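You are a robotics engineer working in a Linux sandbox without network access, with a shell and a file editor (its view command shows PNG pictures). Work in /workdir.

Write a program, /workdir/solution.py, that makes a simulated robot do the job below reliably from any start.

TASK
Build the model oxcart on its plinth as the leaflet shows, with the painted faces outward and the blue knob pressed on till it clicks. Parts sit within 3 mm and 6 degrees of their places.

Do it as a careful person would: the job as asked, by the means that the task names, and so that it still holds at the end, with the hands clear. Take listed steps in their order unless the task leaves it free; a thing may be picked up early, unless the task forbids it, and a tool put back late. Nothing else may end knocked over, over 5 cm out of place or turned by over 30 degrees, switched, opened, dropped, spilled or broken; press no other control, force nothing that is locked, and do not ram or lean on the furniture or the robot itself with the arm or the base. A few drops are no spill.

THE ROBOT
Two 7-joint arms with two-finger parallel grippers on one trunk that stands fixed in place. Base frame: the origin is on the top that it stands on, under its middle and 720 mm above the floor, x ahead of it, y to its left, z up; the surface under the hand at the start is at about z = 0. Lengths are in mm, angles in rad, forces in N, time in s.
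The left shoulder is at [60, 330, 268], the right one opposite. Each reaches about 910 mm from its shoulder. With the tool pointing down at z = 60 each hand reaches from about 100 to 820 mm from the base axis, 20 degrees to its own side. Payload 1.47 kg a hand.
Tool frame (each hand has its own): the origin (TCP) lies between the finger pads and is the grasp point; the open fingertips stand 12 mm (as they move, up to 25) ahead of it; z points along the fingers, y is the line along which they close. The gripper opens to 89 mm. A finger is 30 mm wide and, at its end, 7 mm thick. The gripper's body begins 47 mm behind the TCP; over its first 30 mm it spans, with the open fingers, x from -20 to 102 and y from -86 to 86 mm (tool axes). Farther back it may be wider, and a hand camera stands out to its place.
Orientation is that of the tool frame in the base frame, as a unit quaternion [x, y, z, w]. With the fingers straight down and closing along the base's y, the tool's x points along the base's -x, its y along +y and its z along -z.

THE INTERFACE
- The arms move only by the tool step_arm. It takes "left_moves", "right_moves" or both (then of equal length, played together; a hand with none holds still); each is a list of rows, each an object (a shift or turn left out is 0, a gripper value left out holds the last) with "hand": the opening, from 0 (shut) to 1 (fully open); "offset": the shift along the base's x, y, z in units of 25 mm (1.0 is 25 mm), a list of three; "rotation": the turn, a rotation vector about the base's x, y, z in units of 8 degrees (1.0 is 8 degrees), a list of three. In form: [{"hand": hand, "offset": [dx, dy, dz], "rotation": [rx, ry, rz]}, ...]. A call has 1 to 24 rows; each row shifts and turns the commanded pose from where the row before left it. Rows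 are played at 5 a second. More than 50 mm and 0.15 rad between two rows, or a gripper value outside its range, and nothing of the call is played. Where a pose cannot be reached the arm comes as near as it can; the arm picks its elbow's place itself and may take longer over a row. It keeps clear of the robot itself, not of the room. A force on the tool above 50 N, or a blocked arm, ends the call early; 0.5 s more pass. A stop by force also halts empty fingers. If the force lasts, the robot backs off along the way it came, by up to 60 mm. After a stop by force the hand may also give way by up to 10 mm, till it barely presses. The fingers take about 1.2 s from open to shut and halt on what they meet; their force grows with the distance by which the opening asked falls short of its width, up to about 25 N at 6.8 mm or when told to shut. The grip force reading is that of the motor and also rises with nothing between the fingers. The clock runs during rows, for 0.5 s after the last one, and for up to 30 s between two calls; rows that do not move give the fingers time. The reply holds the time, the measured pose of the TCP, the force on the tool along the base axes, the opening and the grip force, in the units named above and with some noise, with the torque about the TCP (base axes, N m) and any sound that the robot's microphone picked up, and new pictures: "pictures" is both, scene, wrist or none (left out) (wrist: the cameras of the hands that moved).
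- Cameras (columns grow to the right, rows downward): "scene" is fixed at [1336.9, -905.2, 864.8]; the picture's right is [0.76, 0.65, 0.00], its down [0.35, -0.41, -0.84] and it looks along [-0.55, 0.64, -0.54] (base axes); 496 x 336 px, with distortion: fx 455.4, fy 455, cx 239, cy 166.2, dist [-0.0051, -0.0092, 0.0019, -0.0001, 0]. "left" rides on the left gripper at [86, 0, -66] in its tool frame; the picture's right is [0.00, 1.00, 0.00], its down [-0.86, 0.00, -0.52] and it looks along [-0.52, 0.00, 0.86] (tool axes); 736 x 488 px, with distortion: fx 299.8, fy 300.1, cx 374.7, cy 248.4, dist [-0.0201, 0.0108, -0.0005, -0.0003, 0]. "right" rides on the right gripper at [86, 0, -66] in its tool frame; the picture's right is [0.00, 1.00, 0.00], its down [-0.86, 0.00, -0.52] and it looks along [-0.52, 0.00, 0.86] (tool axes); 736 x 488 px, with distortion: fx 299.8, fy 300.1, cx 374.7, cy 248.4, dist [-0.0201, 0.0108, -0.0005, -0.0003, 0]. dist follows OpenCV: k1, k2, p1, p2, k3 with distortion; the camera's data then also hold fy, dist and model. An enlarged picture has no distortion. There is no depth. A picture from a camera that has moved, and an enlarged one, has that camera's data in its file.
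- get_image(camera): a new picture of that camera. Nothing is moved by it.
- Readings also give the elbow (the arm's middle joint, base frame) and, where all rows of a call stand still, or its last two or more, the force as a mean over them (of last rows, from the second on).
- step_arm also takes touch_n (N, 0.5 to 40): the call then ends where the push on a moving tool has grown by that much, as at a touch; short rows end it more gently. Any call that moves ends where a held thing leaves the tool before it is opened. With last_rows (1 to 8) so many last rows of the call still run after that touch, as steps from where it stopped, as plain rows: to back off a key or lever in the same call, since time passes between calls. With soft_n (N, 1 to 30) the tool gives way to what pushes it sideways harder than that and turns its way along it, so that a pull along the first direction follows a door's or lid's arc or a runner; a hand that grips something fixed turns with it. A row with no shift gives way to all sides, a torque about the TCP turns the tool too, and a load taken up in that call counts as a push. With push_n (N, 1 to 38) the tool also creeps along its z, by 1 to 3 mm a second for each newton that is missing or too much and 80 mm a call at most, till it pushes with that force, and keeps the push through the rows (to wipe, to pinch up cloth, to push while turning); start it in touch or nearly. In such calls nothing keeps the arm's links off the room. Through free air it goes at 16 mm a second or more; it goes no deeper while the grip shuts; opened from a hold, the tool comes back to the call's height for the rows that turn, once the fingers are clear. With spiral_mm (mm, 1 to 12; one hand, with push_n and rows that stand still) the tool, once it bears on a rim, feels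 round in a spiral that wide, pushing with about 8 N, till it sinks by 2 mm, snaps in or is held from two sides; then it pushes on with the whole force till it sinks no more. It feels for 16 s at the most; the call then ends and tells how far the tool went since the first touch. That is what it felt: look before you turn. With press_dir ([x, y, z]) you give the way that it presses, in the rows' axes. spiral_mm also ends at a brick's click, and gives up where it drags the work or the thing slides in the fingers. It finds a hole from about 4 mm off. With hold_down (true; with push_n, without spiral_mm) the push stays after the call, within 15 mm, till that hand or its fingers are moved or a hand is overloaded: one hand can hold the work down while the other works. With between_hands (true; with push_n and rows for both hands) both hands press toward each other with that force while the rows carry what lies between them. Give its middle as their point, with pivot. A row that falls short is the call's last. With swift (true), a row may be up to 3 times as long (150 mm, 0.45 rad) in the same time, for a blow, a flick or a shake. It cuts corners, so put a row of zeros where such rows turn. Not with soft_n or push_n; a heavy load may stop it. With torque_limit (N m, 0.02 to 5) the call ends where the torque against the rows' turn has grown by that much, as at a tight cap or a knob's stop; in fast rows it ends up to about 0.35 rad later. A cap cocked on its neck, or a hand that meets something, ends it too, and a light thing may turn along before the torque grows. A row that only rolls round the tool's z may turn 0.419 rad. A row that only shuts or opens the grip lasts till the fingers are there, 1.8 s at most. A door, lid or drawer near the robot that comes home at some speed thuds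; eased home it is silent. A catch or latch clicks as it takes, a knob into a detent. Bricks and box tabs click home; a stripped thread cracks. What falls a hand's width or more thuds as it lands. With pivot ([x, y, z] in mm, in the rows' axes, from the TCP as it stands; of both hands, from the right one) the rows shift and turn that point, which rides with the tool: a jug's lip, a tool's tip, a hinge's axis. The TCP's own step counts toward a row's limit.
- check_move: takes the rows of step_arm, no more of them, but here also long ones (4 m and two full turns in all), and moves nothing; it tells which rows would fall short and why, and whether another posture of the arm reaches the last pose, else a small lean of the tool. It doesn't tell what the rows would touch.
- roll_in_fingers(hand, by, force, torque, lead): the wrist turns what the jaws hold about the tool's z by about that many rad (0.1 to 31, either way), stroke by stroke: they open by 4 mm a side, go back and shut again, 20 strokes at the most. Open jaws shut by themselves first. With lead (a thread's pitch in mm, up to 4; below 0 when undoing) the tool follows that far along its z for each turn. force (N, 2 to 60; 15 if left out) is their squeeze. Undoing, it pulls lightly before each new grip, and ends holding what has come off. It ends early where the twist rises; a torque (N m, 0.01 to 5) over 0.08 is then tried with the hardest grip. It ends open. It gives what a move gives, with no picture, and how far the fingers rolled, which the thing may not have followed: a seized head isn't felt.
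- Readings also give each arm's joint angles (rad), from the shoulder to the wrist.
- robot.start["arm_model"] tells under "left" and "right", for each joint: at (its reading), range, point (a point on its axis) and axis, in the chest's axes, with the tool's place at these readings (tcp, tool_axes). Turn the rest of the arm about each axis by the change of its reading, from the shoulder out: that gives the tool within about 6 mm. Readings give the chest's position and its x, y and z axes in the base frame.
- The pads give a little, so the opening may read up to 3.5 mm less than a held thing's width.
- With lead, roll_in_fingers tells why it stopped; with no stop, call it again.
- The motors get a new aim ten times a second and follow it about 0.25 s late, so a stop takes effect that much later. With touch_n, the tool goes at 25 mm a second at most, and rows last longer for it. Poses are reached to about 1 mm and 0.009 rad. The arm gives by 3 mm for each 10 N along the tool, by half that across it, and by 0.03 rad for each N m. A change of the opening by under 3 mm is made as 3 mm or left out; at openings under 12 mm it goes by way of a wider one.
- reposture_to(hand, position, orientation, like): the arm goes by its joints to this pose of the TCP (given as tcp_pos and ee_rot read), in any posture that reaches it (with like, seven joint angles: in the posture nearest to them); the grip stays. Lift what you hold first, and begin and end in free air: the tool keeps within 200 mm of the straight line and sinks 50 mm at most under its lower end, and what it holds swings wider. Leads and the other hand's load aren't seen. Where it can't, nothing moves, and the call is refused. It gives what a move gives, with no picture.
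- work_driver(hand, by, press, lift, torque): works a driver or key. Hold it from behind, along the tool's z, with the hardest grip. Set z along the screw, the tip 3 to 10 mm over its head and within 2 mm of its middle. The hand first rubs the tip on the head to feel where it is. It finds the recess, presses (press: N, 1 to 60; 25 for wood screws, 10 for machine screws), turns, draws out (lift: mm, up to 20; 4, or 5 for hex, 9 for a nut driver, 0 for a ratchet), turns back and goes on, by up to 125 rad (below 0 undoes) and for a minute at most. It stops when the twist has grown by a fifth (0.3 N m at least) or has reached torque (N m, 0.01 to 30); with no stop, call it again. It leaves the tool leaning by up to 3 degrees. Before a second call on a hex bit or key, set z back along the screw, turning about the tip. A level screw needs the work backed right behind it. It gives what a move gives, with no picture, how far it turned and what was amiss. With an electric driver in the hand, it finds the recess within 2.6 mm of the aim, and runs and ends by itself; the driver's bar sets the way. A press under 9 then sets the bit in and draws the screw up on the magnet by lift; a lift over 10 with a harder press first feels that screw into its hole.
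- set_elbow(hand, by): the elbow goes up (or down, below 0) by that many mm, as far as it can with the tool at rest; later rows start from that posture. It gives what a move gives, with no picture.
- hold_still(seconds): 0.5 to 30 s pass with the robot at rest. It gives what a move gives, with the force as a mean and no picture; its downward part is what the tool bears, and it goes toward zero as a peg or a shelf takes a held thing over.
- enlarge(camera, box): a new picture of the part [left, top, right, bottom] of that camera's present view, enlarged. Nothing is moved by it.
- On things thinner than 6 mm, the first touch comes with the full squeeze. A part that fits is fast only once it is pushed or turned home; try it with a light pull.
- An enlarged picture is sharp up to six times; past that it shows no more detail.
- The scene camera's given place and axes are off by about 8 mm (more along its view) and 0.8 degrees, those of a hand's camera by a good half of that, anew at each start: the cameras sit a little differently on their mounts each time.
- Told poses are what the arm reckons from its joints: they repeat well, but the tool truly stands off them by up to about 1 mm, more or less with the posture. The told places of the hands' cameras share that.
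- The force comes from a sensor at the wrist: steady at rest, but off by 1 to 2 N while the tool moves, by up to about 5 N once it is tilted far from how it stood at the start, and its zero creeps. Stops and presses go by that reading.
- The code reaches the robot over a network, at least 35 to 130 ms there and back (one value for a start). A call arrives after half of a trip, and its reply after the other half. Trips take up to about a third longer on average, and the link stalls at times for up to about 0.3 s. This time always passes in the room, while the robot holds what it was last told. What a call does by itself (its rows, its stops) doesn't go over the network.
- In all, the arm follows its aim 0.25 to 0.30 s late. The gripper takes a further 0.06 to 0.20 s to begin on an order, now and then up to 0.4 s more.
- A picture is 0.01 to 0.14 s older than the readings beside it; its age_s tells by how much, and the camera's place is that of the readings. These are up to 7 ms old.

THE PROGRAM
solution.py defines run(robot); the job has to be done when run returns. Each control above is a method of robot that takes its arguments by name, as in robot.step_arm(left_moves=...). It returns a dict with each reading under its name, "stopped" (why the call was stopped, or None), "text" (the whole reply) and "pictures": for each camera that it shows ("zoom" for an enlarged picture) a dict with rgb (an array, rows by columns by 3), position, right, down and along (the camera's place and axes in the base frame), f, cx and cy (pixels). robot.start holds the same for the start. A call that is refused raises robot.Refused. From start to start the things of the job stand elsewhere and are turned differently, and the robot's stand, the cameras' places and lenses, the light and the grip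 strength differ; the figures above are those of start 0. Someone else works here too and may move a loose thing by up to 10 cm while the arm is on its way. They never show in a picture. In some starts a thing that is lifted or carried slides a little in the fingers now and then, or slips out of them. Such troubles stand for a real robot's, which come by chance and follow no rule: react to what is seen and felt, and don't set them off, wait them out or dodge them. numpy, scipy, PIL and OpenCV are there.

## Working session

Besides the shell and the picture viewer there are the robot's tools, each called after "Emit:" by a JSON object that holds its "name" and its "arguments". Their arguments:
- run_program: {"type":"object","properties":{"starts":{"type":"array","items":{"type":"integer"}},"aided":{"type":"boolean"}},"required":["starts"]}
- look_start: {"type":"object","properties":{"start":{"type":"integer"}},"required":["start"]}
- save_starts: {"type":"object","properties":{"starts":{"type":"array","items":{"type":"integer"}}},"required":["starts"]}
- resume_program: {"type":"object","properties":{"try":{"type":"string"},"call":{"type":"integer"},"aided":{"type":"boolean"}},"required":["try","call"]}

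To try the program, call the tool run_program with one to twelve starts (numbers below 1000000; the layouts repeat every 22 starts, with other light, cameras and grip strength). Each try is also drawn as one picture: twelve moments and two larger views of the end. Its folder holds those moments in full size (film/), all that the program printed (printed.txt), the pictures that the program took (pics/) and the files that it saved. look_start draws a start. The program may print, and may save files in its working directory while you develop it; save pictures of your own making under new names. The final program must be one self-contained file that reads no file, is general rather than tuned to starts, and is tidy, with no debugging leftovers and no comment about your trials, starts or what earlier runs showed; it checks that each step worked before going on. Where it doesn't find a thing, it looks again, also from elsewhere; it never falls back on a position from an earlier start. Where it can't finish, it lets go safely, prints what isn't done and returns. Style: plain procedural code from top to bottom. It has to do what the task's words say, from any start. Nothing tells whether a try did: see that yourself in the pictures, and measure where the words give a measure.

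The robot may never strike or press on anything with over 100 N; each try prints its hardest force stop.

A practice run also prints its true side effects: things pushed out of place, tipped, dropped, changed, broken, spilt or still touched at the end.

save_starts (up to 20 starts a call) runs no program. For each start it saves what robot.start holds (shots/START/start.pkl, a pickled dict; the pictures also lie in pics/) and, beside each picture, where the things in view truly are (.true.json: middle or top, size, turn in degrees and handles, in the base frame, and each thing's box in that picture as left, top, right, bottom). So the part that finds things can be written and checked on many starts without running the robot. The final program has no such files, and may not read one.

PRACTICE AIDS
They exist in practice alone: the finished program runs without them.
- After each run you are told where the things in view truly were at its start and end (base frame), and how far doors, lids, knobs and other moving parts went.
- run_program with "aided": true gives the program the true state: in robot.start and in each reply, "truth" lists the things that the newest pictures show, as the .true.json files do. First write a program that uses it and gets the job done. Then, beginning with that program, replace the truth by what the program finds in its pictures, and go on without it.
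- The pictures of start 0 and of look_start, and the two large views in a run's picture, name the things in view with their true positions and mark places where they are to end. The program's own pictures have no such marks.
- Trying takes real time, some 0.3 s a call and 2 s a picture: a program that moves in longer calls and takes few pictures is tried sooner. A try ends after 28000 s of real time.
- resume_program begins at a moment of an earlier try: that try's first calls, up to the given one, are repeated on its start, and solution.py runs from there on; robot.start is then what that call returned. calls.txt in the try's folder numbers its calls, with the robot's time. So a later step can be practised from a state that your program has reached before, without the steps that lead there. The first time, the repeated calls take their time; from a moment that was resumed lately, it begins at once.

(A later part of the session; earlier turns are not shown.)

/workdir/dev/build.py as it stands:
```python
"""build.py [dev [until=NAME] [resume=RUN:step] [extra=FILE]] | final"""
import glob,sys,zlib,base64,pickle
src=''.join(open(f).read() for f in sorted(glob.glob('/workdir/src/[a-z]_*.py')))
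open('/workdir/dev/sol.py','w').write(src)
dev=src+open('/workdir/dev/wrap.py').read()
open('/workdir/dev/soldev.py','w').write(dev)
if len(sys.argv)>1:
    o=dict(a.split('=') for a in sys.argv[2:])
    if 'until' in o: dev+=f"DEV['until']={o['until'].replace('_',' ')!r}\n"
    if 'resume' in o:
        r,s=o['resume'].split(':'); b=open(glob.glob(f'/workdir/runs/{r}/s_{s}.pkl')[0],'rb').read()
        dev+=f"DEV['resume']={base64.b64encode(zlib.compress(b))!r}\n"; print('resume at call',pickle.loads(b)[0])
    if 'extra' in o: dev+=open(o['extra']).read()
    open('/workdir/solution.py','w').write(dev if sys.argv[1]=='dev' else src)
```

Emit:
{"name": "resume_program", "arguments": {"try": "030_start65", "call": 277}}

```text
start 65: the program ran to its end; ended at 606 s after 102 calls; force stops 0; side effects: none; picture: runs/031_start65/film.png
truly, at the start (base frame, mm): dark plinth middle [455.0, -84.0, 37.0], turned 91.0 degrees; red chassis middle [486.0, -345.0, 40.0], turned 90.0 degrees; painted wheel middle [508.0, -431.0, 63.0], turned -180.0 degrees; brass linchpin middle [700.0, -407.0, 21.0], turned -144.0 degrees; painted wheel middle [508.0, -259.0, 63.0], turned 0.0 degrees; brass linchpin middle [455.0, -491.0, 21.0], turned 41.0 degrees; cart floor middle [423.0, 123.0, 21.0], turned 88.0 degrees; painted cart side middle [430.0, 230.0, 50.0], turned -92.0 degrees; painted cart side middle [431.0, 275.0, 50.0], turned 88.0 degrees; painted end gate middle [398.0, 327.0, 37.0], turned 178.0 degrees; painted end gate middle [498.0, 323.0, 37.0], turned 178.0 degrees; little coffee sack middle [558.0, 258.0, 45.0], turned 88.0 degrees; little coffee sack middle [668.0, 140.0, 41.0], turned -113.0 degrees; yellow tie bar middle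 [532.0, 115.0, 14.0], turned -97.0 degrees; yellow tie bar middle [681.0, 1.0, 6.0], turned -87.0 degrees; green yoke middle [410.0, 417.0, 12.0], turned 33.0 degrees
truly, at the end (base frame, mm): dark plinth middle [455.0, -85.0, 37.0], turned 92.0 degrees; red chassis middle [493.0, -83.0, 85.0], turned 92.0 degrees; painted wheel middle [403.0, -20.0, 71.0], turned 2.0 degrees; brass linchpin middle [403.0, 1.0, 81.0], turned 23.0 degrees; painted wheel middle [407.0, -153.0, 71.0], turned -178.0 degrees; brass linchpin middle [408.0, -173.0, 80.0], turned -136.0 degrees; cart floor middle [405.0, -86.0, 88.0], turned 91.0 degrees; painted cart side middle [430.0, 230.0, 50.0], turned -92.0 degrees; painted cart side middle [431.0, 275.0, 50.0], turned 88.0 degrees; painted end gate middle [398.0, 327.0, 37.0], turned 178.0 degrees; painted end gate middle [498.0, 323.0, 37.0], turned 178.0 degrees; little coffee sack middle [558.0, 258.0, 45.0], turned 88.0 degrees; little coffee sack middle [668.0, 140.0, 41.0], turned -113.0 degrees; yellow tie bar middle [560.0, 408.0, 6.0], turned -180.0 degrees; yellow tie bar middle [681.0, 1.0, 6.0], turned -87.0 degrees; green yoke middle [410.0, 417.0, 12.0], turned 33.0 degrees
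built 6 calls 378 cpu 8 277:sture_to was refused (it found no wa 293:put bar
```

```bash
cd /workdir/dev; python build.py dev; rm -rf /tmp/src_032; cp -r ../src /tmp/src_032
```

```text
(no output)
```

Emit:
{"name": "run_program", "arguments": {"starts": [66,67,68,69,70,71,72,75,78,80,85,87]}}

```text
start 66: the program ran to its end; ended at 1695 s after 998 calls; force stops 0; side effects: none; picture: runs/032_start66/film.png
truly, at the start (base frame, mm): dark plinth middle [472.0, -19.0, 37.0], turned 88.0 degrees; red chassis middle [488.0, -289.0, 40.0], turned 92.0 degrees; painted wheel middle [513.0, -373.0, 63.0], turned -178.0 degrees; brass linchpin middle [664.0, -118.0, 21.0], turned -145.0 degrees; painted wheel middle [507.0, -203.0, 63.0], turned 2.0 degrees; brass linchpin middle [678.0, -12.0, 21.0], turned -22.0 degrees; cart floor middle [447.0, 161.0, 21.0], turned 90.0 degrees; painted cart side middle [450.0, 268.0, 50.0], turned -90.0 degrees; painted cart side middle [450.0, 313.0, 50.0], turned 90.0 degrees; painted end gate middle [414.0, 363.0, 37.0], turned -180.0 degrees; painted end gate middle [514.0, 364.0, 37.0], turned -180.0 degrees; little coffee sack middle [454.0, 473.0, 37.0], turned -59.0 degrees; little coffee sack middle [603.0, 411.0, 40.0], turned -154.0 degrees; yellow tie bar middle [561.0, 186.0, 14.0], turned 90.0 degrees; yellow tie bar middle [603.0, 186.0, 14.0], turned 90.0 degrees; green yoke middle [648.0, 186.0, 20.0], turned 90.0 degrees
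truly, at the end (base frame, mm): dark plinth middle [472.0, -19.0, 37.0], turned 88.0 degrees; red chassis middle [510.0, -17.0, 85.0], turned 90.0 degrees; painted wheel middle [421.0, -85.0, 72.0], turned 180.0 degrees; brass linchpin middle [422.0, -104.0, 80.0], turned 177.0 degrees; painted wheel middle [422.0, 50.0, 71.0], turned 0.0 degrees; cart floor middle [422.0, -17.0, 88.0], turned 89.0 degrees; painted cart side middle [422.0, -60.0, 123.0], turned -91.0 degrees; painted cart side middle [423.0, 25.0, 123.0], turned 89.0 degrees; painted end gate middle [360.0, -16.0, 122.0], turned 89.0 degrees; painted end gate middle [484.0, -17.0, 122.0], turned -91.0 degrees; little coffee sack middle [451.0, -17.0, 130.0], turned -158.0 degrees; little coffee sack middle [394.0, -17.0, 130.0], turned -176.0 degrees; yellow tie bar middle [485.0, -18.0, 157.0], turned -91.0 degrees; yellow tie bar middle [360.0, -17.0, 157.0], turned -91.0 degrees; green yoke middle [598.0, -18.0, 87.0], turned 90.0 degrees; blue knob middle [598.0, -18.0, 108.0], turned -21.0 degrees
The oxcart is built and the knob has clicked.
built 16 calls 998 cpu 415 291:put bar 661:left hand was stopped in row 14 (lef 662:bar slipped out of the fingers 680:bar is not where it was 744:left hand was stopped in row 12 (lef

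start 67: the program ran to its end; ended at 1536 s after 872 calls; force stops 0; side effects: none; picture: runs/032_start67/film.png
truly, at the start (base frame, mm): dark plinth middle [490.0, -78.0, 37.0], turned 92.0 degrees; red chassis middle [477.0, -354.0, 40.0], turned 86.0 degrees; painted wheel middle [493.0, -441.0, 63.0], turned 176.0 degrees; brass linchpin middle [652.0, -228.0, 29.0], turned -172.0 degrees; painted wheel middle [505.0, -270.0, 63.0], turned -4.0 degrees; brass linchpin middle [654.0, -14.0, 21.0], turned -42.0 degrees; cart floor middle [437.0, 130.0, 21.0], turned 90.0 degrees; painted cart side middle [440.0, 238.0, 50.0], turned -90.0 degrees; painted cart side middle [440.0, 282.0, 50.0], turned 90.0 degrees; painted end gate middle [405.0, 333.0, 37.0], turned 180.0 degrees; painted end gate middle [505.0, 333.0, 37.0], turned 180.0 degrees; little coffee sack middle [257.0, 363.0, 37.0], turned 76.0 degrees; little coffee sack middle [451.0, 398.0, 37.0], turned -169.0 degrees; yellow tie bar middle [321.0, 264.0, 6.0], turned 82.0 degrees; yellow tie bar middle [670.0, 411.0, 6.0], turned -69.0 degrees; green yoke middle [652.0, 184.0, 20.0], turned -93.0 degrees
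truly, at the end (base frame, mm): dark plinth middle [490.0, -77.0, 37.0], turned 92.0 degrees; red chassis middle [529.0, -76.0, 85.0], turned 91.0 degrees; painted wheel middle [442.0, -145.0, 71.0], turned -179.0 degrees; brass linchpin middle [437.0, 8.0, 80.0], turned -129.0 degrees; painted wheel middle [438.0, -11.0, 71.0], turned 1.0 degrees; brass linchpin middle [443.0, -165.0, 80.0], turned -42.0 degrees; cart floor middle [440.0, -79.0, 88.0], turned 91.0 degrees; painted cart side middle [440.0, -37.0, 123.0], turned 91.0 degrees; painted cart side middle [442.0, -121.0, 123.0], turned -89.0 degrees; painted end gate middle [503.0, -77.0, 122.0], turned 91.0 degrees; painted end gate middle [378.0, -80.0, 122.0], turned -89.0 degrees; little coffee sack middle [413.0, -80.0, 130.0], turned -88.0 degrees; little coffee sack middle [469.0, -77.0, 130.0], turned 148.0 degrees; yellow tie bar middle [379.0, -80.0, 157.0], turned -88.0 degrees; yellow tie bar middle [503.0, -78.0, 157.0], turned 91.0 degrees; green yoke middle [616.0, -74.0, 87.0], turned -90.0 degrees
The oxcart is built and the knob has clicked.
built 16 calls 871 cpu 381 110:chassis does not sit in its place 493:front gate does not sit in its place 667:sture_to was refused (it found no wa

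start 68: the program ran to its end; ended at 1464 s after 855 calls; force stops 0; side effects: none; picture: runs/032_start68/film.png
truly, at the start (base frame, mm): dark plinth middle [482.0, -70.0, 37.0], turned 90.0 degrees; red chassis middle [479.0, -351.0, 40.0], turned 87.0 degrees; painted wheel middle [496.0, -437.0, 63.0], turned 177.0 degrees; brass linchpin middle [534.0, -498.0, 21.0], turned 126.0 degrees; painted wheel middle [506.0, -267.0, 63.0], turned -3.0 degrees; brass linchpin middle [641.0, -414.0, 29.0], turned -101.0 degrees; cart floor middle [426.0, 125.0, 21.0], turned 87.0 degrees; painted cart side middle [434.0, 233.0, 50.0], turned -93.0 degrees; painted cart side middle [436.0, 277.0, 50.0], turned 87.0 degrees; painted end gate middle [404.0, 330.0, 37.0], turned 177.0 degrees; painted end gate middle [504.0, 325.0, 37.0], turned 177.0 degrees; little coffee sack middle [625.0, 75.0, 45.0], turned -93.0 degrees; little coffee sack middle [599.0, 432.0, 37.0], turned 118.0 degrees; yellow tie bar middle [541.0, 145.0, 14.0], turned 87.0 degrees; yellow tie bar middle [648.0, 187.0, 14.0], turned 79.0 degrees; green yoke middle [323.0, 420.0, 12.0], turned 16.0 degrees
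truly, at the end (base frame, mm): dark plinth middle [482.0, -70.0, 37.0], turned 90.0 degrees; red chassis middle [521.0, -70.0, 85.0], turned 90.0 degrees; painted wheel middle [432.0, -136.0, 71.0], turned 180.0 degrees; painted wheel middle [433.0, -2.0, 71.0], turned -1.0 degrees; brass linchpin middle [434.0, 17.0, 80.0], turned 26.0 degrees; cart floor middle [433.0, -70.0, 88.0], turned 89.0 degrees; painted cart side middle [434.0, -28.0, 123.0], turned 89.0 degrees; painted cart side middle [433.0, -112.0, 123.0], turned -91.0 degrees; painted end gate middle [371.0, -70.0, 122.0], turned -91.0 degrees; painted end gate middle [495.0, -72.0, 122.0], turned -91.0 degrees; little coffee sack middle [461.0, -70.0, 130.0], turned -149.0 degrees; little coffee sack middle [404.0, -69.0, 130.0], turned -62.0 degrees; yellow tie bar middle [496.0, -71.0, 157.0], turned 89.0 degrees; yellow tie bar middle [372.0, -70.0, 157.0], turned -91.0 degrees; green yoke middle [609.0, -71.0, 87.0], turned 91.0 degrees; blue knob middle [609.0, -71.0, 108.0], turned -155.0 degrees
The oxcart is built and the knob has clicked.
built 16 calls 855 cpu 365 289:put bar

start 69: the program ran to its end; ended at 1626 s after 930 calls; force stops 0; side effects: none; picture: runs/032_start69/film.png
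truly, at the start (base frame, mm): dark plinth middle [512.0, -65.0, 37.0], turned -90.0 degrees; red chassis middle [465.0, -330.0, 40.0], turned 91.0 degrees; painted wheel middle [488.0, -415.0, 63.0], turned -179.0 degrees; brass linchpin middle [632.0, -518.0, 21.0], turned -53.0 degrees; painted wheel middle [486.0, -244.0, 63.0], turned 1.0 degrees; brass linchpin middle [576.0, -463.0, 29.0], turned -163.0 degrees; cart floor middle [428.0, 123.0, 21.0], turned 89.0 degrees; painted cart side middle [433.0, 231.0, 50.0], turned -91.0 degrees; painted cart side middle [434.0, 275.0, 50.0], turned 89.0 degrees; painted end gate middle [400.0, 327.0, 37.0], turned 179.0 degrees; painted end gate middle [500.0, 325.0, 37.0], turned 179.0 degrees; little coffee sack middle [644.0, 234.0, 45.0], turned 177.0 degrees; little coffee sack middle [666.0, 382.0, 37.0], turned -29.0 degrees; yellow tie bar middle [542.0, 146.0, 14.0], turned 89.0 degrees; yellow tie bar middle [584.0, 145.0, 14.0], turned 89.0 degrees; green yoke middle [497.0, 432.0, 12.0], turned -11.0 degrees
truly, at the end (base frame, mm): dark plinth middle [505.0, -64.0, 37.0], turned -91.0 degrees; red chassis middle [467.0, -61.0, 85.0], turned -92.0 degrees; painted wheel middle [552.0, -132.0, 71.0], turned 178.0 degrees; brass linchpin middle [552.0, -151.0, 80.0], turned -94.0 degrees; cart floor middle [555.0, -65.0, 88.0], turned 88.0 degrees; painted cart side middle [556.0, -23.0, 123.0], turned 88.0 degrees; painted cart side middle [554.0, -106.0, 123.0], turned -92.0 degrees; painted end gate middle [617.0, -67.0, 122.0], turned -92.0 degrees; painted end gate middle [494.0, -63.0, 122.0], turned 88.0 degrees; little coffee sack middle [584.0, -65.0, 130.0], turned 29.0 degrees; little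 coffee sack middle [528.0, -63.0, 130.0], turned -113.0 degrees; yellow tie bar middle [493.0, -63.0, 157.0], turned -92.0 degrees; yellow tie bar middle [616.0, -66.0, 157.0], turned 88.0 degrees; green yoke middle [380.0, -57.0, 87.0], turned -91.0 degrees; blue knob middle [379.0, -58.0, 108.0], turned 96.0 degrees; corn mill crank middle [490.0, 629.0, 185.0], turned to -0.0 degrees (shut 0.0, open 360.0)
truly, parts that move: corn mill crank turns from 0 (shut) to 360 (open) degrees: -0 at the start, -0 to -0 on the way, -0 at the end
The oxcart is built and the knob has clicked.
built 16 calls 930 cpu 294 276:put bar 426:left hand was stopped in row 14 (lef 427:side slipped out of the fingers

start 70: the program ran to its end; ended at 1437 s after 854 calls; force stops 0; side effects: none; picture: runs/032_start70/film.png
truly, at the start (base frame, mm): dark plinth middle [490.0, -15.0, 37.0], turned 90.0 degrees; red chassis middle [485.0, -271.0, 40.0], turned 90.0 degrees; painted wheel middle [507.0, -357.0, 63.0], turned 180.0 degrees; brass linchpin middle [620.0, -469.0, 21.0], turned -67.0 degrees; painted wheel middle [508.0, -186.0, 63.0], turned 0.0 degrees; brass linchpin middle [702.0, -374.0, 21.0], turned -11.0 degrees; cart floor middle [437.0, 180.0, 21.0], turned 90.0 degrees; painted cart side middle [440.0, 288.0, 50.0], turned -90.0 degrees; painted cart side middle [440.0, 332.0, 50.0], turned 90.0 degrees; painted end gate middle [405.0, 383.0, 37.0], turned 180.0 degrees; painted end gate middle [505.0, 383.0, 37.0], turned 180.0 degrees; little coffee sack middle [534.0, 457.0, 37.0], turned 92.0 degrees; little coffee sack middle [302.0, 448.0, 37.0], turned 171.0 degrees; yellow tie bar middle [682.0, 161.0, 6.0], turned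 91.0 degrees; yellow tie bar middle [325.0, 86.0, 6.0], turned 82.0 degrees; green yoke middle [689.0, 339.0, 12.0], turned 100.0 degrees
truly, at the end (base frame, mm): dark plinth middle [490.0, -15.0, 37.0], turned 90.0 degrees; red chassis middle [529.0, -16.0, 85.0], turned 89.0 degrees; painted wheel middle [440.0, -83.0, 71.0], turned 179.0 degrees; painted wheel middle [441.0, 52.0, 71.0], turned -1.0 degrees; brass linchpin middle [441.0, 71.0, 80.0], turned 162.0 degrees; cart floor middle [441.0, -16.0, 88.0], turned 90.0 degrees; painted cart side middle [442.0, 26.0, 123.0], turned 90.0 degrees; painted cart side middle [441.0, -58.0, 123.0], turned -90.0 degrees; painted end gate middle [379.0, -16.0, 122.0], turned 90.0 degrees; painted end gate middle [503.0, -16.0, 122.0], turned -91.0 degrees; little coffee sack middle [469.0, -15.0, 130.0], turned -169.0 degrees; little coffee sack middle [413.0, -16.0, 130.0], turned -96.0 degrees; yellow tie bar middle [379.0, -16.0, 157.0], turned 90.0 degrees; yellow tie bar middle [504.0, -16.0, 157.0], turned 90.0 degrees; green yoke middle [617.0, -17.0, 87.0], turned -90.0 degrees; blue knob middle [616.0, -17.0, 108.0], turned 76.0 degrees
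The oxcart is built and the knob has clicked.
built 16 calls 854 cpu 254

start 71: the program ran to its end; ended at 1436 s after 844 calls; force stops 0; side effects: none; picture: runs/032_start71/film.png
truly, at the start (base frame, mm): dark plinth middle [469.0, -59.0, 37.0], turned 92.0 degrees; red chassis middle [485.0, -345.0, 40.0], turned 90.0 degrees; painted wheel middle [508.0, -431.0, 63.0], turned 180.0 degrees; brass linchpin middle [592.0, -498.0, 21.0], turned -155.0 degrees; painted wheel middle [508.0, -260.0, 63.0], turned 0.0 degrees; brass linchpin middle [401.0, -189.0, 21.0], turned -135.0 degrees; cart floor middle [437.0, 130.0, 21.0], turned 90.0 degrees; painted cart side middle [440.0, 238.0, 50.0], turned -90.0 degrees; painted cart side middle [440.0, 282.0, 50.0], turned 90.0 degrees; painted end gate middle [405.0, 333.0, 37.0], turned 180.0 degrees; painted end gate middle [505.0, 333.0, 37.0], turned 180.0 degrees; little coffee sack middle [556.0, 430.0, 37.0], turned -81.0 degrees; little coffee sack middle [632.0, 350.0, 45.0], turned 7.0 degrees; yellow tie bar middle [551.0, 155.0, 14.0], turned 90.0 degrees; yellow tie bar middle [593.0, 155.0, 14.0], turned 90.0 degrees; green yoke middle [659.0, -44.0, 12.0], turned -76.0 degrees
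truly, at the end (base frame, mm): dark plinth middle [469.0, -59.0, 37.0], turned 93.0 degrees; red chassis middle [508.0, -59.0, 85.0], turned 91.0 degrees; painted wheel middle [418.0, 6.0, 71.0], turned 1.0 degrees; brass linchpin middle [421.0, -148.0, 81.0], turned -177.0 degrees; painted wheel middle [421.0, -127.0, 71.0], turned -179.0 degrees; brass linchpin middle [417.0, 26.0, 81.0], turned 30.0 degrees; cart floor middle [419.0, -61.0, 88.0], turned 92.0 degrees; painted cart side middle [419.0, -19.0, 123.0], turned 92.0 degrees; painted cart side middle [421.0, -103.0, 123.0], turned -88.0 degrees; painted end gate middle [358.0, -63.0, 122.0], turned -89.0 degrees; painted end gate middle [482.0, -60.0, 122.0], turned 92.0 degrees; little coffee sack middle [448.0, -61.0, 130.0], turned 29.0 degrees; little coffee sack middle [392.0, -63.0, 130.0], turned 165.0 degrees; yellow tie bar middle [358.0, -63.0, 157.0], turned -88.0 degrees; yellow tie bar middle [482.0, -59.0, 157.0], turned 92.0 degrees; green yoke middle [596.0, -57.0, 87.0], turned 91.0 degrees
The oxcart is built and the knob has clicked.
built 16 calls 844 cpu 249 284:put bar

start 72: the program ran to its end; ended at 1490 s after 854 calls; force stops 0; side effects: none; picture: runs/032_start72/film.png
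truly, at the start (base frame, mm): dark plinth middle [461.0, -70.0, 37.0], turned 92.0 degrees; red chassis middle [486.0, -344.0, 40.0], turned 90.0 degrees; painted wheel middle [509.0, -430.0, 63.0], turned -180.0 degrees; brass linchpin middle [687.0, -317.0, 21.0], turned 50.0 degrees; painted wheel middle [508.0, -259.0, 63.0], turned 0.0 degrees; brass linchpin middle [691.0, -122.0, 21.0], turned -95.0 degrees; cart floor middle [437.0, 130.0, 21.0], turned 90.0 degrees; painted cart side middle [440.0, 238.0, 50.0], turned -90.0 degrees; painted cart side middle [440.0, 282.0, 50.0], turned 90.0 degrees; painted end gate middle [405.0, 333.0, 37.0], turned -180.0 degrees; painted end gate middle [505.0, 333.0, 37.0], turned -180.0 degrees; little coffee sack middle [558.0, 264.0, 45.0], turned 92.0 degrees; little coffee sack middle [505.0, 422.0, 37.0], turned 52.0 degrees; yellow tie bar middle [551.0, 155.0, 14.0], turned 90.0 degrees; yellow tie bar middle [694.0, 307.0, 6.0], turned -94.0 degrees; green yoke middle [675.0, 65.0, 12.0], turned 76.0 degrees
truly, at the end (base frame, mm): dark plinth middle [462.0, -70.0, 37.0], turned 92.0 degrees; red chassis middle [500.0, -68.0, 85.0], turned 93.0 degrees; painted wheel middle [409.0, -4.0, 72.0], turned 2.0 degrees; painted wheel middle [415.0, -140.0, 71.0], turned -177.0 degrees; brass linchpin middle [417.0, -159.0, 80.0], turned -122.0 degrees; cart floor middle [412.0, -72.0, 88.0], turned 93.0 degrees; painted cart side middle [410.0, -30.0, 123.0], turned 93.0 degrees; painted cart side middle [415.0, -114.0, 123.0], turned -87.0 degrees; painted end gate middle [475.0, -70.0, 122.0], turned 93.0 degrees; painted end gate middle [350.0, -76.0, 122.0], turned 93.0 degrees; little coffee sack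 middle [385.0, -74.0, 130.0], turned -154.0 degrees; little coffee sack middle [440.0, -71.0, 130.0], turned 13.0 degrees; yellow tie bar middle [475.0, -69.0, 157.0], turned 93.0 degrees; yellow tie bar middle [351.0, -76.0, 157.0], turned -87.0 degrees; green yoke middle [588.0, -64.0, 87.0], turned 93.0 degrees; blue knob middle [588.0, -64.0, 108.0], turned -120.0 degrees
The oxcart is built and the knob has clicked.
built 16 calls 854 cpu 292 280:put bar

start 75: the program ran to its end; ended at 2045 s after 1099 calls; force stops 0; side effects: none; picture: runs/032_start75/film.png
truly, at the start (base frame, mm): dark plinth middle [470.0, -89.0, 37.0], turned 90.0 degrees; red chassis middle [485.0, -345.0, 40.0], turned 90.0 degrees; painted wheel middle [508.0, -431.0, 63.0], turned 180.0 degrees; brass linchpin middle [490.0, -518.0, 21.0], turned 104.0 degrees; painted wheel middle [508.0, -260.0, 63.0], turned 0.0 degrees; brass linchpin middle [685.0, -211.0, 21.0], turned -34.0 degrees; cart floor middle [422.0, 124.0, 21.0], turned 88.0 degrees; painted cart side middle [429.0, 232.0, 50.0], turned -92.0 degrees; painted cart side middle [430.0, 276.0, 50.0], turned 88.0 degrees; painted end gate middle [397.0, 328.0, 37.0], turned 178.0 degrees; painted end gate middle [497.0, 325.0, 37.0], turned 178.0 degrees; little coffee sack middle [356.0, 410.0, 37.0], turned 32.0 degrees; little coffee sack middle [626.0, 399.0, 23.0], turned 2.0 degrees; yellow tie bar middle [626.0, 266.0, 14.0], turned 6.0 degrees; yellow tie bar middle [579.0, 144.0, 14.0], turned 88.0 degrees; green yoke middle [685.0, 167.0, 8.0], turned 105.0 degrees
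truly, at the end (base frame, mm): dark plinth middle [470.0, -89.0, 37.0], turned 90.0 degrees; red chassis middle [508.0, -91.0, 85.0], turned 89.0 degrees; painted wheel middle [422.0, -22.0, 71.0], turned -2.0 degrees; painted wheel middle [418.0, -156.0, 71.0], turned 179.0 degrees; cart floor middle [420.0, -89.0, 88.0], turned 89.0 degrees; painted cart side middle [422.0, -47.0, 123.0], turned 89.0 degrees; painted cart side middle [420.0, -131.0, 123.0], turned -91.0 degrees; painted end gate middle [483.0, -90.0, 122.0], turned -91.0 degrees; painted end gate middle [359.0, -87.0, 122.0], turned 89.0 degrees; little coffee sack middle [449.0, -89.0, 130.0], turned -35.0 degrees; little coffee sack middle [392.0, -89.0, 130.0], turned 164.0 degrees; yellow tie bar middle [359.0, -88.0, 157.0], turned 89.0 degrees; yellow tie bar middle [483.0, -91.0, 157.0], turned 89.0 degrees; green yoke middle [596.0, -93.0, 87.0], turned -92.0 degrees; blue knob middle [596.0, -93.0, 108.0], turned 56.0 degrees; corn mill crank middle [490.0, 629.0, 185.0], turned to -0.0 degrees (shut 0.0, open 360.0)
truly, parts that move: corn mill crank turns from 0 (shut) to 360 (open) degrees: -0 at the start, -0 to -0 on the way, -0 at the end
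The oxcart is built and the knob has clicked.
built 16 calls 1099 cpu 740 197:right hand was stopped in row 10 (ri 198:pin slipped out of the fingers 289:pin did not come between the fingers 333:put pin 339:rip was found in which the pin can b

start 78: the program ran to its end; ended at 1541 s after 888 calls; force stops 0; side effects: none; picture: runs/032_start78/film.png
truly, at the start (base frame, mm): dark plinth middle [475.0, -26.0, 37.0], turned 89.0 degrees; red chassis middle [486.0, -295.0, 40.0], turned 90.0 degrees; painted wheel middle [508.0, -381.0, 63.0], turned -180.0 degrees; brass linchpin middle [690.0, -86.0, 21.0], turned -91.0 degrees; painted wheel middle [508.0, -209.0, 63.0], turned 0.0 degrees; brass linchpin middle [663.0, -456.0, 21.0], turned -78.0 degrees; cart floor middle [432.0, 177.0, 21.0], turned 91.0 degrees; painted cart side middle [433.0, 285.0, 50.0], turned -89.0 degrees; painted cart side middle [432.0, 330.0, 50.0], turned 91.0 degrees; painted end gate middle [397.0, 380.0, 37.0], turned -179.0 degrees; painted end gate middle [497.0, 382.0, 37.0], turned -179.0 degrees; little coffee sack middle [560.0, 320.0, 45.0], turned 91.0 degrees; little coffee sack middle [636.0, 405.0, 45.0], turned 63.0 degrees; yellow tie bar middle [550.0, 155.0, 14.0], turned 95.0 degrees; yellow tie bar middle [588.0, 205.0, 14.0], turned 91.0 degrees; green yoke middle [652.0, 212.0, 20.0], turned 80.0 degrees
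truly, at the end (base frame, mm): dark plinth middle [475.0, -26.0, 37.0], turned 90.0 degrees; red chassis middle [514.0, -26.0, 85.0], turned 90.0 degrees; painted wheel middle [425.0, -92.0, 71.0], turned 180.0 degrees; brass linchpin middle [426.0, 62.0, 80.0], turned -125.0 degrees; painted wheel middle [425.0, 41.0, 71.0], turned 0.0 degrees; cart floor middle [425.0, -26.0, 88.0], turned 89.0 degrees; painted cart side middle [426.0, 17.0, 123.0], turned 89.0 degrees; painted cart side middle [425.0, -68.0, 123.0], turned -91.0 degrees; painted end gate middle [363.0, -25.0, 122.0], turned -91.0 degrees; painted end gate middle [488.0, -25.0, 122.0], turned 89.0 degrees; little coffee sack middle [453.0, -25.0, 130.0], turned -102.0 degrees; little coffee sack middle [397.0, -26.0, 130.0], turned 13.0 degrees; yellow tie bar middle [488.0, -27.0, 157.0], turned 89.0 degrees; yellow tie bar middle [363.0, -25.0, 157.0], turned -91.0 degrees; green yoke middle [601.0, -26.0, 87.0], turned -91.0 degrees; blue knob middle [601.0, -26.0, 108.0], turned 74.0 degrees
The oxcart is built and the knob has clicked.
built 16 calls 888 cpu 322 286:put bar

start 80: the program ran to its end; ended at 1418 s after 849 calls; force stops 0; side effects: none; picture: runs/032_start80/film.png
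truly, at the start (base frame, mm): dark plinth middle [479.0, -61.0, 37.0], turned 85.0 degrees; red chassis middle [493.0, -337.0, 40.0], turned 91.0 degrees; painted wheel middle [517.0, -422.0, 63.0], turned -179.0 degrees; brass linchpin middle [456.0, -509.0, 21.0], turned -2.0 degrees; painted wheel middle [514.0, -251.0, 63.0], turned 1.0 degrees; brass linchpin middle [509.0, -211.0, 29.0], turned -90.0 degrees; cart floor middle [437.0, 130.0, 21.0], turned 90.0 degrees; painted cart side middle [440.0, 238.0, 50.0], turned -90.0 degrees; painted cart side middle [440.0, 282.0, 50.0], turned 90.0 degrees; painted end gate middle [405.0, 333.0, 37.0], turned 180.0 degrees; painted end gate middle [505.0, 333.0, 37.0], turned 180.0 degrees; little coffee sack middle [572.0, 184.0, 45.0], turned 64.0 degrees; little coffee sack middle [248.0, 330.0, 37.0], turned -111.0 degrees; yellow tie bar middle [559.0, 408.0, 6.0], turned 27.0 degrees; yellow tie bar middle [641.0, 333.0, 14.0], turned -176.0 degrees; green yoke middle [670.0, 189.0, 19.0], turned 59.0 degrees
truly, at the end (base frame, mm): dark plinth middle [478.0, -62.0, 37.0], turned 85.0 degrees; red chassis middle [517.0, -63.0, 85.0], turned 86.0 degrees; painted wheel middle [434.0, 10.0, 72.0], turned -4.0 degrees; brass linchpin middle [423.0, -143.0, 80.0], turned 4.0 degrees; painted wheel middle [424.0, -124.0, 71.0], turned 176.0 degrees; brass linchpin middle [436.0, 30.0, 80.0], turned 67.0 degrees; cart floor middle [429.0, -57.0, 88.0], turned 85.0 degrees; painted cart side middle [433.0, -15.0, 123.0], turned 85.0 degrees; painted cart side middle [426.0, -98.0, 123.0], turned -95.0 degrees; painted end gate middle [367.0, -51.0, 122.0], turned 85.0 degrees; painted end gate middle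 [491.0, -62.0, 122.0], turned -95.0 degrees; little coffee sack middle [456.0, -59.0, 130.0], turned 18.0 degrees; little coffee sack middle [400.0, -54.0, 130.0], turned -75.0 degrees; yellow tie bar middle [367.0, -51.0, 157.0], turned 85.0 degrees; yellow tie bar middle [492.0, -61.0, 157.0], turned -95.0 degrees; green yoke middle [605.0, -70.0, 87.0], turned -95.0 degrees
The oxcart is built and the knob has clicked.
built 16 calls 849 cpu 245

start 85: the program ran to its end; ended at 2055 s after 1034 calls; force stops 0; side effects: none; picture: runs/032_start85/film.png
truly, at the start (base frame, mm): dark plinth middle [477.0, -12.0, 37.0], turned 94.0 degrees; red chassis middle [480.0, -306.0, 40.0], turned 92.0 degrees; painted wheel middle [506.0, -390.0, 63.0], turned -178.0 degrees; brass linchpin middle [597.0, -148.0, 9.0], turned -18.0 degrees; painted wheel middle [499.0, -219.0, 63.0], turned 2.0 degrees; brass linchpin middle [675.0, 32.0, 21.0], turned -157.0 degrees; cart floor middle [437.0, 180.0, 21.0], turned 90.0 degrees; painted cart side middle [440.0, 288.0, 50.0], turned -90.0 degrees; painted cart side middle [440.0, 332.0, 50.0], turned 90.0 degrees; painted end gate middle [405.0, 383.0, 37.0], turned 180.0 degrees; painted end gate middle [505.0, 383.0, 37.0], turned 180.0 degrees; little coffee sack middle [493.0, 473.0, 37.0], turned -106.0 degrees; little coffee sack middle [587.0, 488.0, 37.0], turned -159.0 degrees; yellow tie bar middle [552.0, 166.0, 14.0], turned 81.0 degrees; yellow tie bar middle [644.0, 222.0, 14.0], turned 77.0 degrees; green yoke middle [697.0, 179.0, 12.0], turned -87.0 degrees
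truly, at the end (base frame, mm): dark plinth middle [473.0, -17.0, 37.0], turned 91.0 degrees; red chassis middle [512.0, -17.0, 85.0], turned 91.0 degrees; painted wheel middle [422.0, 48.0, 71.0], turned 1.0 degrees; brass linchpin middle [422.0, 68.0, 80.0], turned -142.0 degrees; cart floor middle [424.0, -19.0, 88.0], turned 91.0 degrees; painted cart side middle [423.0, 23.0, 123.0], turned 91.0 degrees; painted cart side middle [425.0, -61.0, 123.0], turned -89.0 degrees; painted end gate middle [486.0, -17.0, 122.0], turned -89.0 degrees; painted end gate middle [362.0, -20.0, 122.0], turned 91.0 degrees; little coffee sack middle [396.0, -19.0, 130.0], turned -132.0 degrees; little coffee sack middle [451.0, -19.0, 130.0], turned -49.0 degrees; yellow tie bar middle [486.0, -18.0, 157.0], turned -89.0 degrees; yellow tie bar middle [362.0, -19.0, 157.0], turned 91.0 degrees; green yoke middle [650.0, 86.0, 16.0], turned -88.0 degrees; blue knob middle [661.0, -70.0, 11.0], turned 65.0 degrees; body board middle [505.0, 265.0, 15.0], turned 90.0 degrees
built 14 calls 1034 cpu 530 246:right hand was stopped in row 4 (rig 247:pin slipped out of the fingers 327:put bar 514:left hand was stopped in row 21 (lef 515:gate slipped out of the fingers

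start 87: the program ran to its end; ended at 1582 s after 937 calls; force stops 0; side effects: none; picture: runs/032_start87/film.png
truly, at the start (base frame, mm): dark plinth middle [455.0, -84.0, 37.0], turned 91.0 degrees; red chassis middle [485.0, -345.0, 40.0], turned 90.0 degrees; painted wheel middle [508.0, -431.0, 63.0], turned 180.0 degrees; brass linchpin middle [700.0, -407.0, 21.0], turned -144.0 degrees; painted wheel middle [508.0, -260.0, 63.0], turned 0.0 degrees; brass linchpin middle [455.0, -491.0, 21.0], turned 41.0 degrees; cart floor middle [423.0, 123.0, 21.0], turned 88.0 degrees; painted cart side middle [430.0, 230.0, 50.0], turned -92.0 degrees; painted cart side middle [431.0, 275.0, 50.0], turned 88.0 degrees; painted end gate middle [398.0, 327.0, 37.0], turned 178.0 degrees; painted end gate middle [498.0, 323.0, 37.0], turned 178.0 degrees; little coffee sack middle [558.0, 258.0, 45.0], turned 88.0 degrees; little coffee sack middle [668.0, 140.0, 41.0], turned -113.0 degrees; yellow tie bar middle [532.0, 115.0, 14.0], turned -97.0 degrees; yellow tie bar middle [681.0, 1.0, 6.0], turned -87.0 degrees; green yoke middle [411.0, 416.0, 12.0], turned 33.0 degrees
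truly, at the end (base frame, mm): dark plinth middle [455.0, -84.0, 37.0], turned 91.0 degrees; red chassis middle [494.0, -82.0, 85.0], turned 91.0 degrees; painted wheel middle [407.0, -151.0, 71.0], turned -178.0 degrees; painted wheel middle [404.0, -18.0, 71.0], turned 1.0 degrees; brass linchpin middle [407.0, -171.0, 81.0], turned -166.0 degrees; cart floor middle [406.0, -85.0, 88.0], turned 91.0 degrees; painted cart side middle [405.0, -43.0, 123.0], turned 91.0 degrees; painted cart side middle [407.0, -127.0, 123.0], turned -89.0 degrees; painted end gate middle [344.0, -87.0, 122.0], turned 91.0 degrees; painted end gate middle [468.0, -83.0, 122.0], turned -89.0 degrees; little coffee sack middle [434.0, -83.0, 130.0], turned -132.0 degrees; little coffee sack middle [377.0, -85.0, 130.0], turned 48.0 degrees; yellow tie bar middle [468.0, -83.0, 157.0], turned 91.0 degrees; yellow tie bar middle [344.0, -86.0, 157.0], turned -89.0 degrees; green yoke middle [581.0, -80.0, 87.0], turned -88.0 degrees; blue knob middle [581.0, -80.0, 108.0], turned -18.0 degrees
The oxcart is built and the knob has clicked.
built 16 calls 936 cpu 321 295:sture_to was refused (it found no wa 311:put bar 775:yoke did not come between the finger
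```

```bash
cd /workdir/dev; ./ev 032_start85 200 | grep -v -E '^== ' | grep -E 'TROUBLE|put_down|yoke|knob' | cut -c1-140 | head -50; tail -5 ../runs/032_start85/log.txt | cut -c1-200
```

```text
 TROUBLE 246 the right hand was stopped in row 4 (right hand): the held thing left the tool; the commanded pose is now the measured one
 TROUBLE 247 the pin slipped out of the fingers
 put_down bar
 TROUBLE 514 the left hand was stopped in row 21 (left hand): the held thing left the tool; the commanded pose is now the measured one
 TROUBLE 515 the gate slipped out of the fingers
 TROUBLE 610 the gate cannot be gripped where it lies
 TROUBLE 659 the gate did not come between the fingers
 TROUBLE 679 the gate cannot be gripped where it lies
 put_down gate
 TROUBLE 709 no grip was found in which the gate can be set in
 put_down gate
 TROUBLE 724 no grip was found in which the gate can be set in
 put_down gate
 TROUBLE 744 no grip was found in which the gate can be set in
 TROUBLE 756 the gate cannot be gripped where it lies
 take yoke left [698.5 179.7 0.2 -177.3 1.3] tool [697.7 179.6 36.2 -87.3 1.3] cost 1.28 open 33.4 cpu 526
 TROUBLE 1020 the left hand was stopped in row 12 (left hand): the held thing left the tool; the commanded pose is now the measured one
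 TROUBLE 1021 the yoke slipped out of the fingers
   1029 repo l[607.5 134.5 225.1 119.9  15.1] w88.8 F[-0.3  0.  -0.2] 
   1030 hold l[607.5 134.3 225.  119.9  15.1] w88.8 F[-0.3 -0.1 -0.2] 
   1032 repo l[641.3  71.6 237.2   0.1   5. ] w88.8 F[-0.2 -0.1 -0.3] 
   1033 hold l[641.3  71.8 237.2   0.2   5. ] w88.8 F[-0.2 -0.1 -0.1] 
 search yoke 3 0.85[ 650.   86.    3. -178.    4.] 0.84[650.  87.   4.   2.   4.] 0.84[ 650.   87.    4. -178.    4.] cpu 530
```

View /workdir/runs/032_start85/film.png

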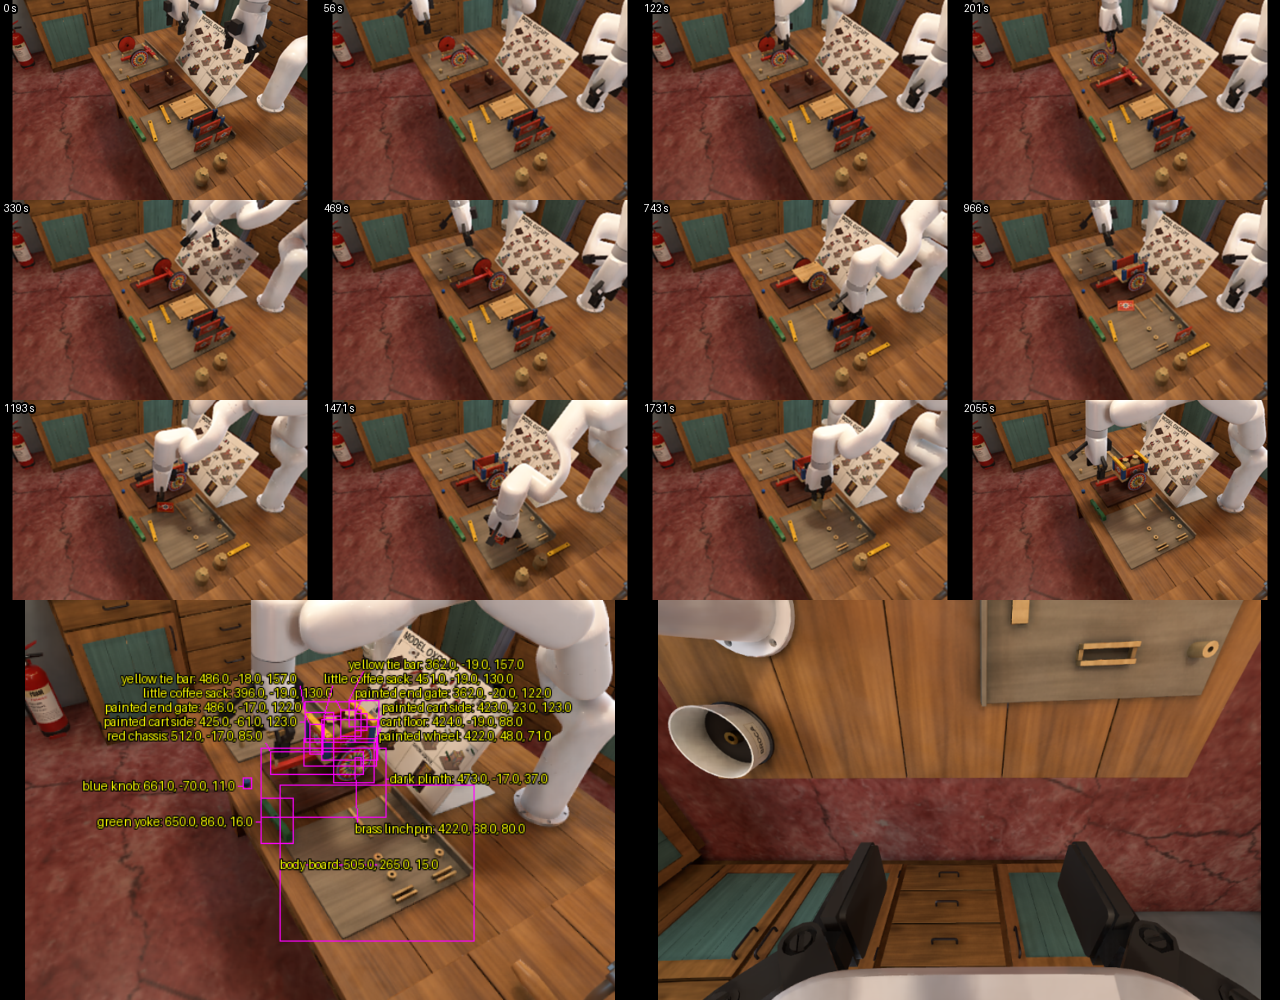

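```bash
cd /workdir/dev; grep -n -E '^==|TROUBLE|confirm|put_down| take | search' ../runs/032_start85/log.txt | awk -F: '$1>520 && $1<880' | cut -d: -f2- | sed -E 's/([0-9])\.([] ])/\1\2/g; s/ +/ /g; s/\[ /[/g; s/ \]/]/g' | cut -c1-170
```

```text
 TROUBLE 514 the left hand was stopped in row 21 (left hand): the held thing left the tool; the commanded pose is now the measured one
 TROUBLE 515 the gate slipped out of the fingers
 search gate 3 0.41[536 148 10 153 75] 0.39[536 147 10 153 78] 0.38[536 147 10 -26 78] cpu 218
 search gate 3 0.44[536 148 10 154 78] 0.43[535 147 10 -26 78] 0.43[535 147 10 -26 78] cpu 221
== front gate call 553 cpu 224
 take gate left [405 382.7 7.1 -0.1 0.3] tool [405.2 382.5 54.8 -0.1 0.3] cost 0.15 open 24.4 cpu 224
 confirm front gate [2.87 -0.17 -0.15 -0.25 -3 -0.22] [0.02 -0.01 -0.13 -0.08 -0.05 -0.03] [0.83 0.7 105]
== rear gate call 598 cpu 228
 TROUBLE 610 the gate cannot be gripped where it lies
 search gate 3 0.31[515 100 16 152 87] 0.30[515 101 13 -28 84] 0.30[515 100 16 -28 87] cpu 242
 search gate 3 0.38[542 154 12 153 84] 0.38[542 154 12 153 85] 0.37[542 154 12 -27 84] cpu 247
== rear gate call 645 cpu 250
 take gate left [541.9 153.8 11.8 152.9 84.5] tool [556.4 116.5 34 -27.1 6.2] cost 9.60 open 74.8 cpu 280
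 TROUBLE 659 the gate did not come between the fingers
 search gate 3 0.46[571 228 9 -23 88] 0.46[571 228 9 -22 89] 0.45[571 228 10 -22 89] cpu 283
== rear gate call 671 cpu 283
 TROUBLE 679 the gate cannot be gripped where it lies
 search gate 3 0.46[571 267 9 -22 89] 0.46[571 267 9 -22 89] 0.45[571 267 10 -22 89] cpu 293
== rear gate call 691 cpu 293
 take gate left [570.9 267.2 9.2 -22.5 88.9] tool [565.6 239.1 30 -22.2 15.3] cost 10.68 open 74.8 cpu 337
 put_down gate
 TROUBLE 709 no grip was found in which the gate can be set in
== rear gate call 710 cpu 341
 take gate left [551.3 314.3 10.2 89.9 89.9] tool [579.7 320.1 30.4 89.9 15.1] cost 10.39 open 74.8 cpu 382
 put_down gate
 TROUBLE 724 no grip was found in which the gate can be set in
== rear gate call 725 cpu 385
 take gate left [559.8 334.4 10.4 44.9 89.9] tool [569.9 304.4 30.7 -135 15.1] cost 9.86 open 74.8 cpu 429
 put_down gate
 TROUBLE 744 no grip was found in which the gate can be set in
== rear gate call 745 cpu 433
 TROUBLE 756 the gate cannot be gripped where it lies
 search gate 3 0.43[670 376 9 91 89] 0.43[670 376 9 -89 89] 0.43[670 376 9 91 89] cpu 444
 search gate 3 0.44[671 375 10 91 89] 0.43[671 375 10 91 90] 0.42[671 375 10 -89 90] cpu 447
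== rear gate call 778 cpu 447
 take gate left [670.7 375.2 9.6 91 89.4] tool [649.8 374.9 25 1.1 14.4] cost 11.11 open 88.8 cpu 471
 take gate HANDOVER right [670.5 374.3 69.8 90.9 89.9] tool [609.8 373.4 69.8 -89.1 89.9] cost 1.00 open 20.4 cpu 474
 confirm rear gate [1.1 -0.17 0.46 -0.84 -1.59 0.28] [-0.27 0.11 0.01 -0.1 -0.12 -0.03] [0.79 0.67 121]
```

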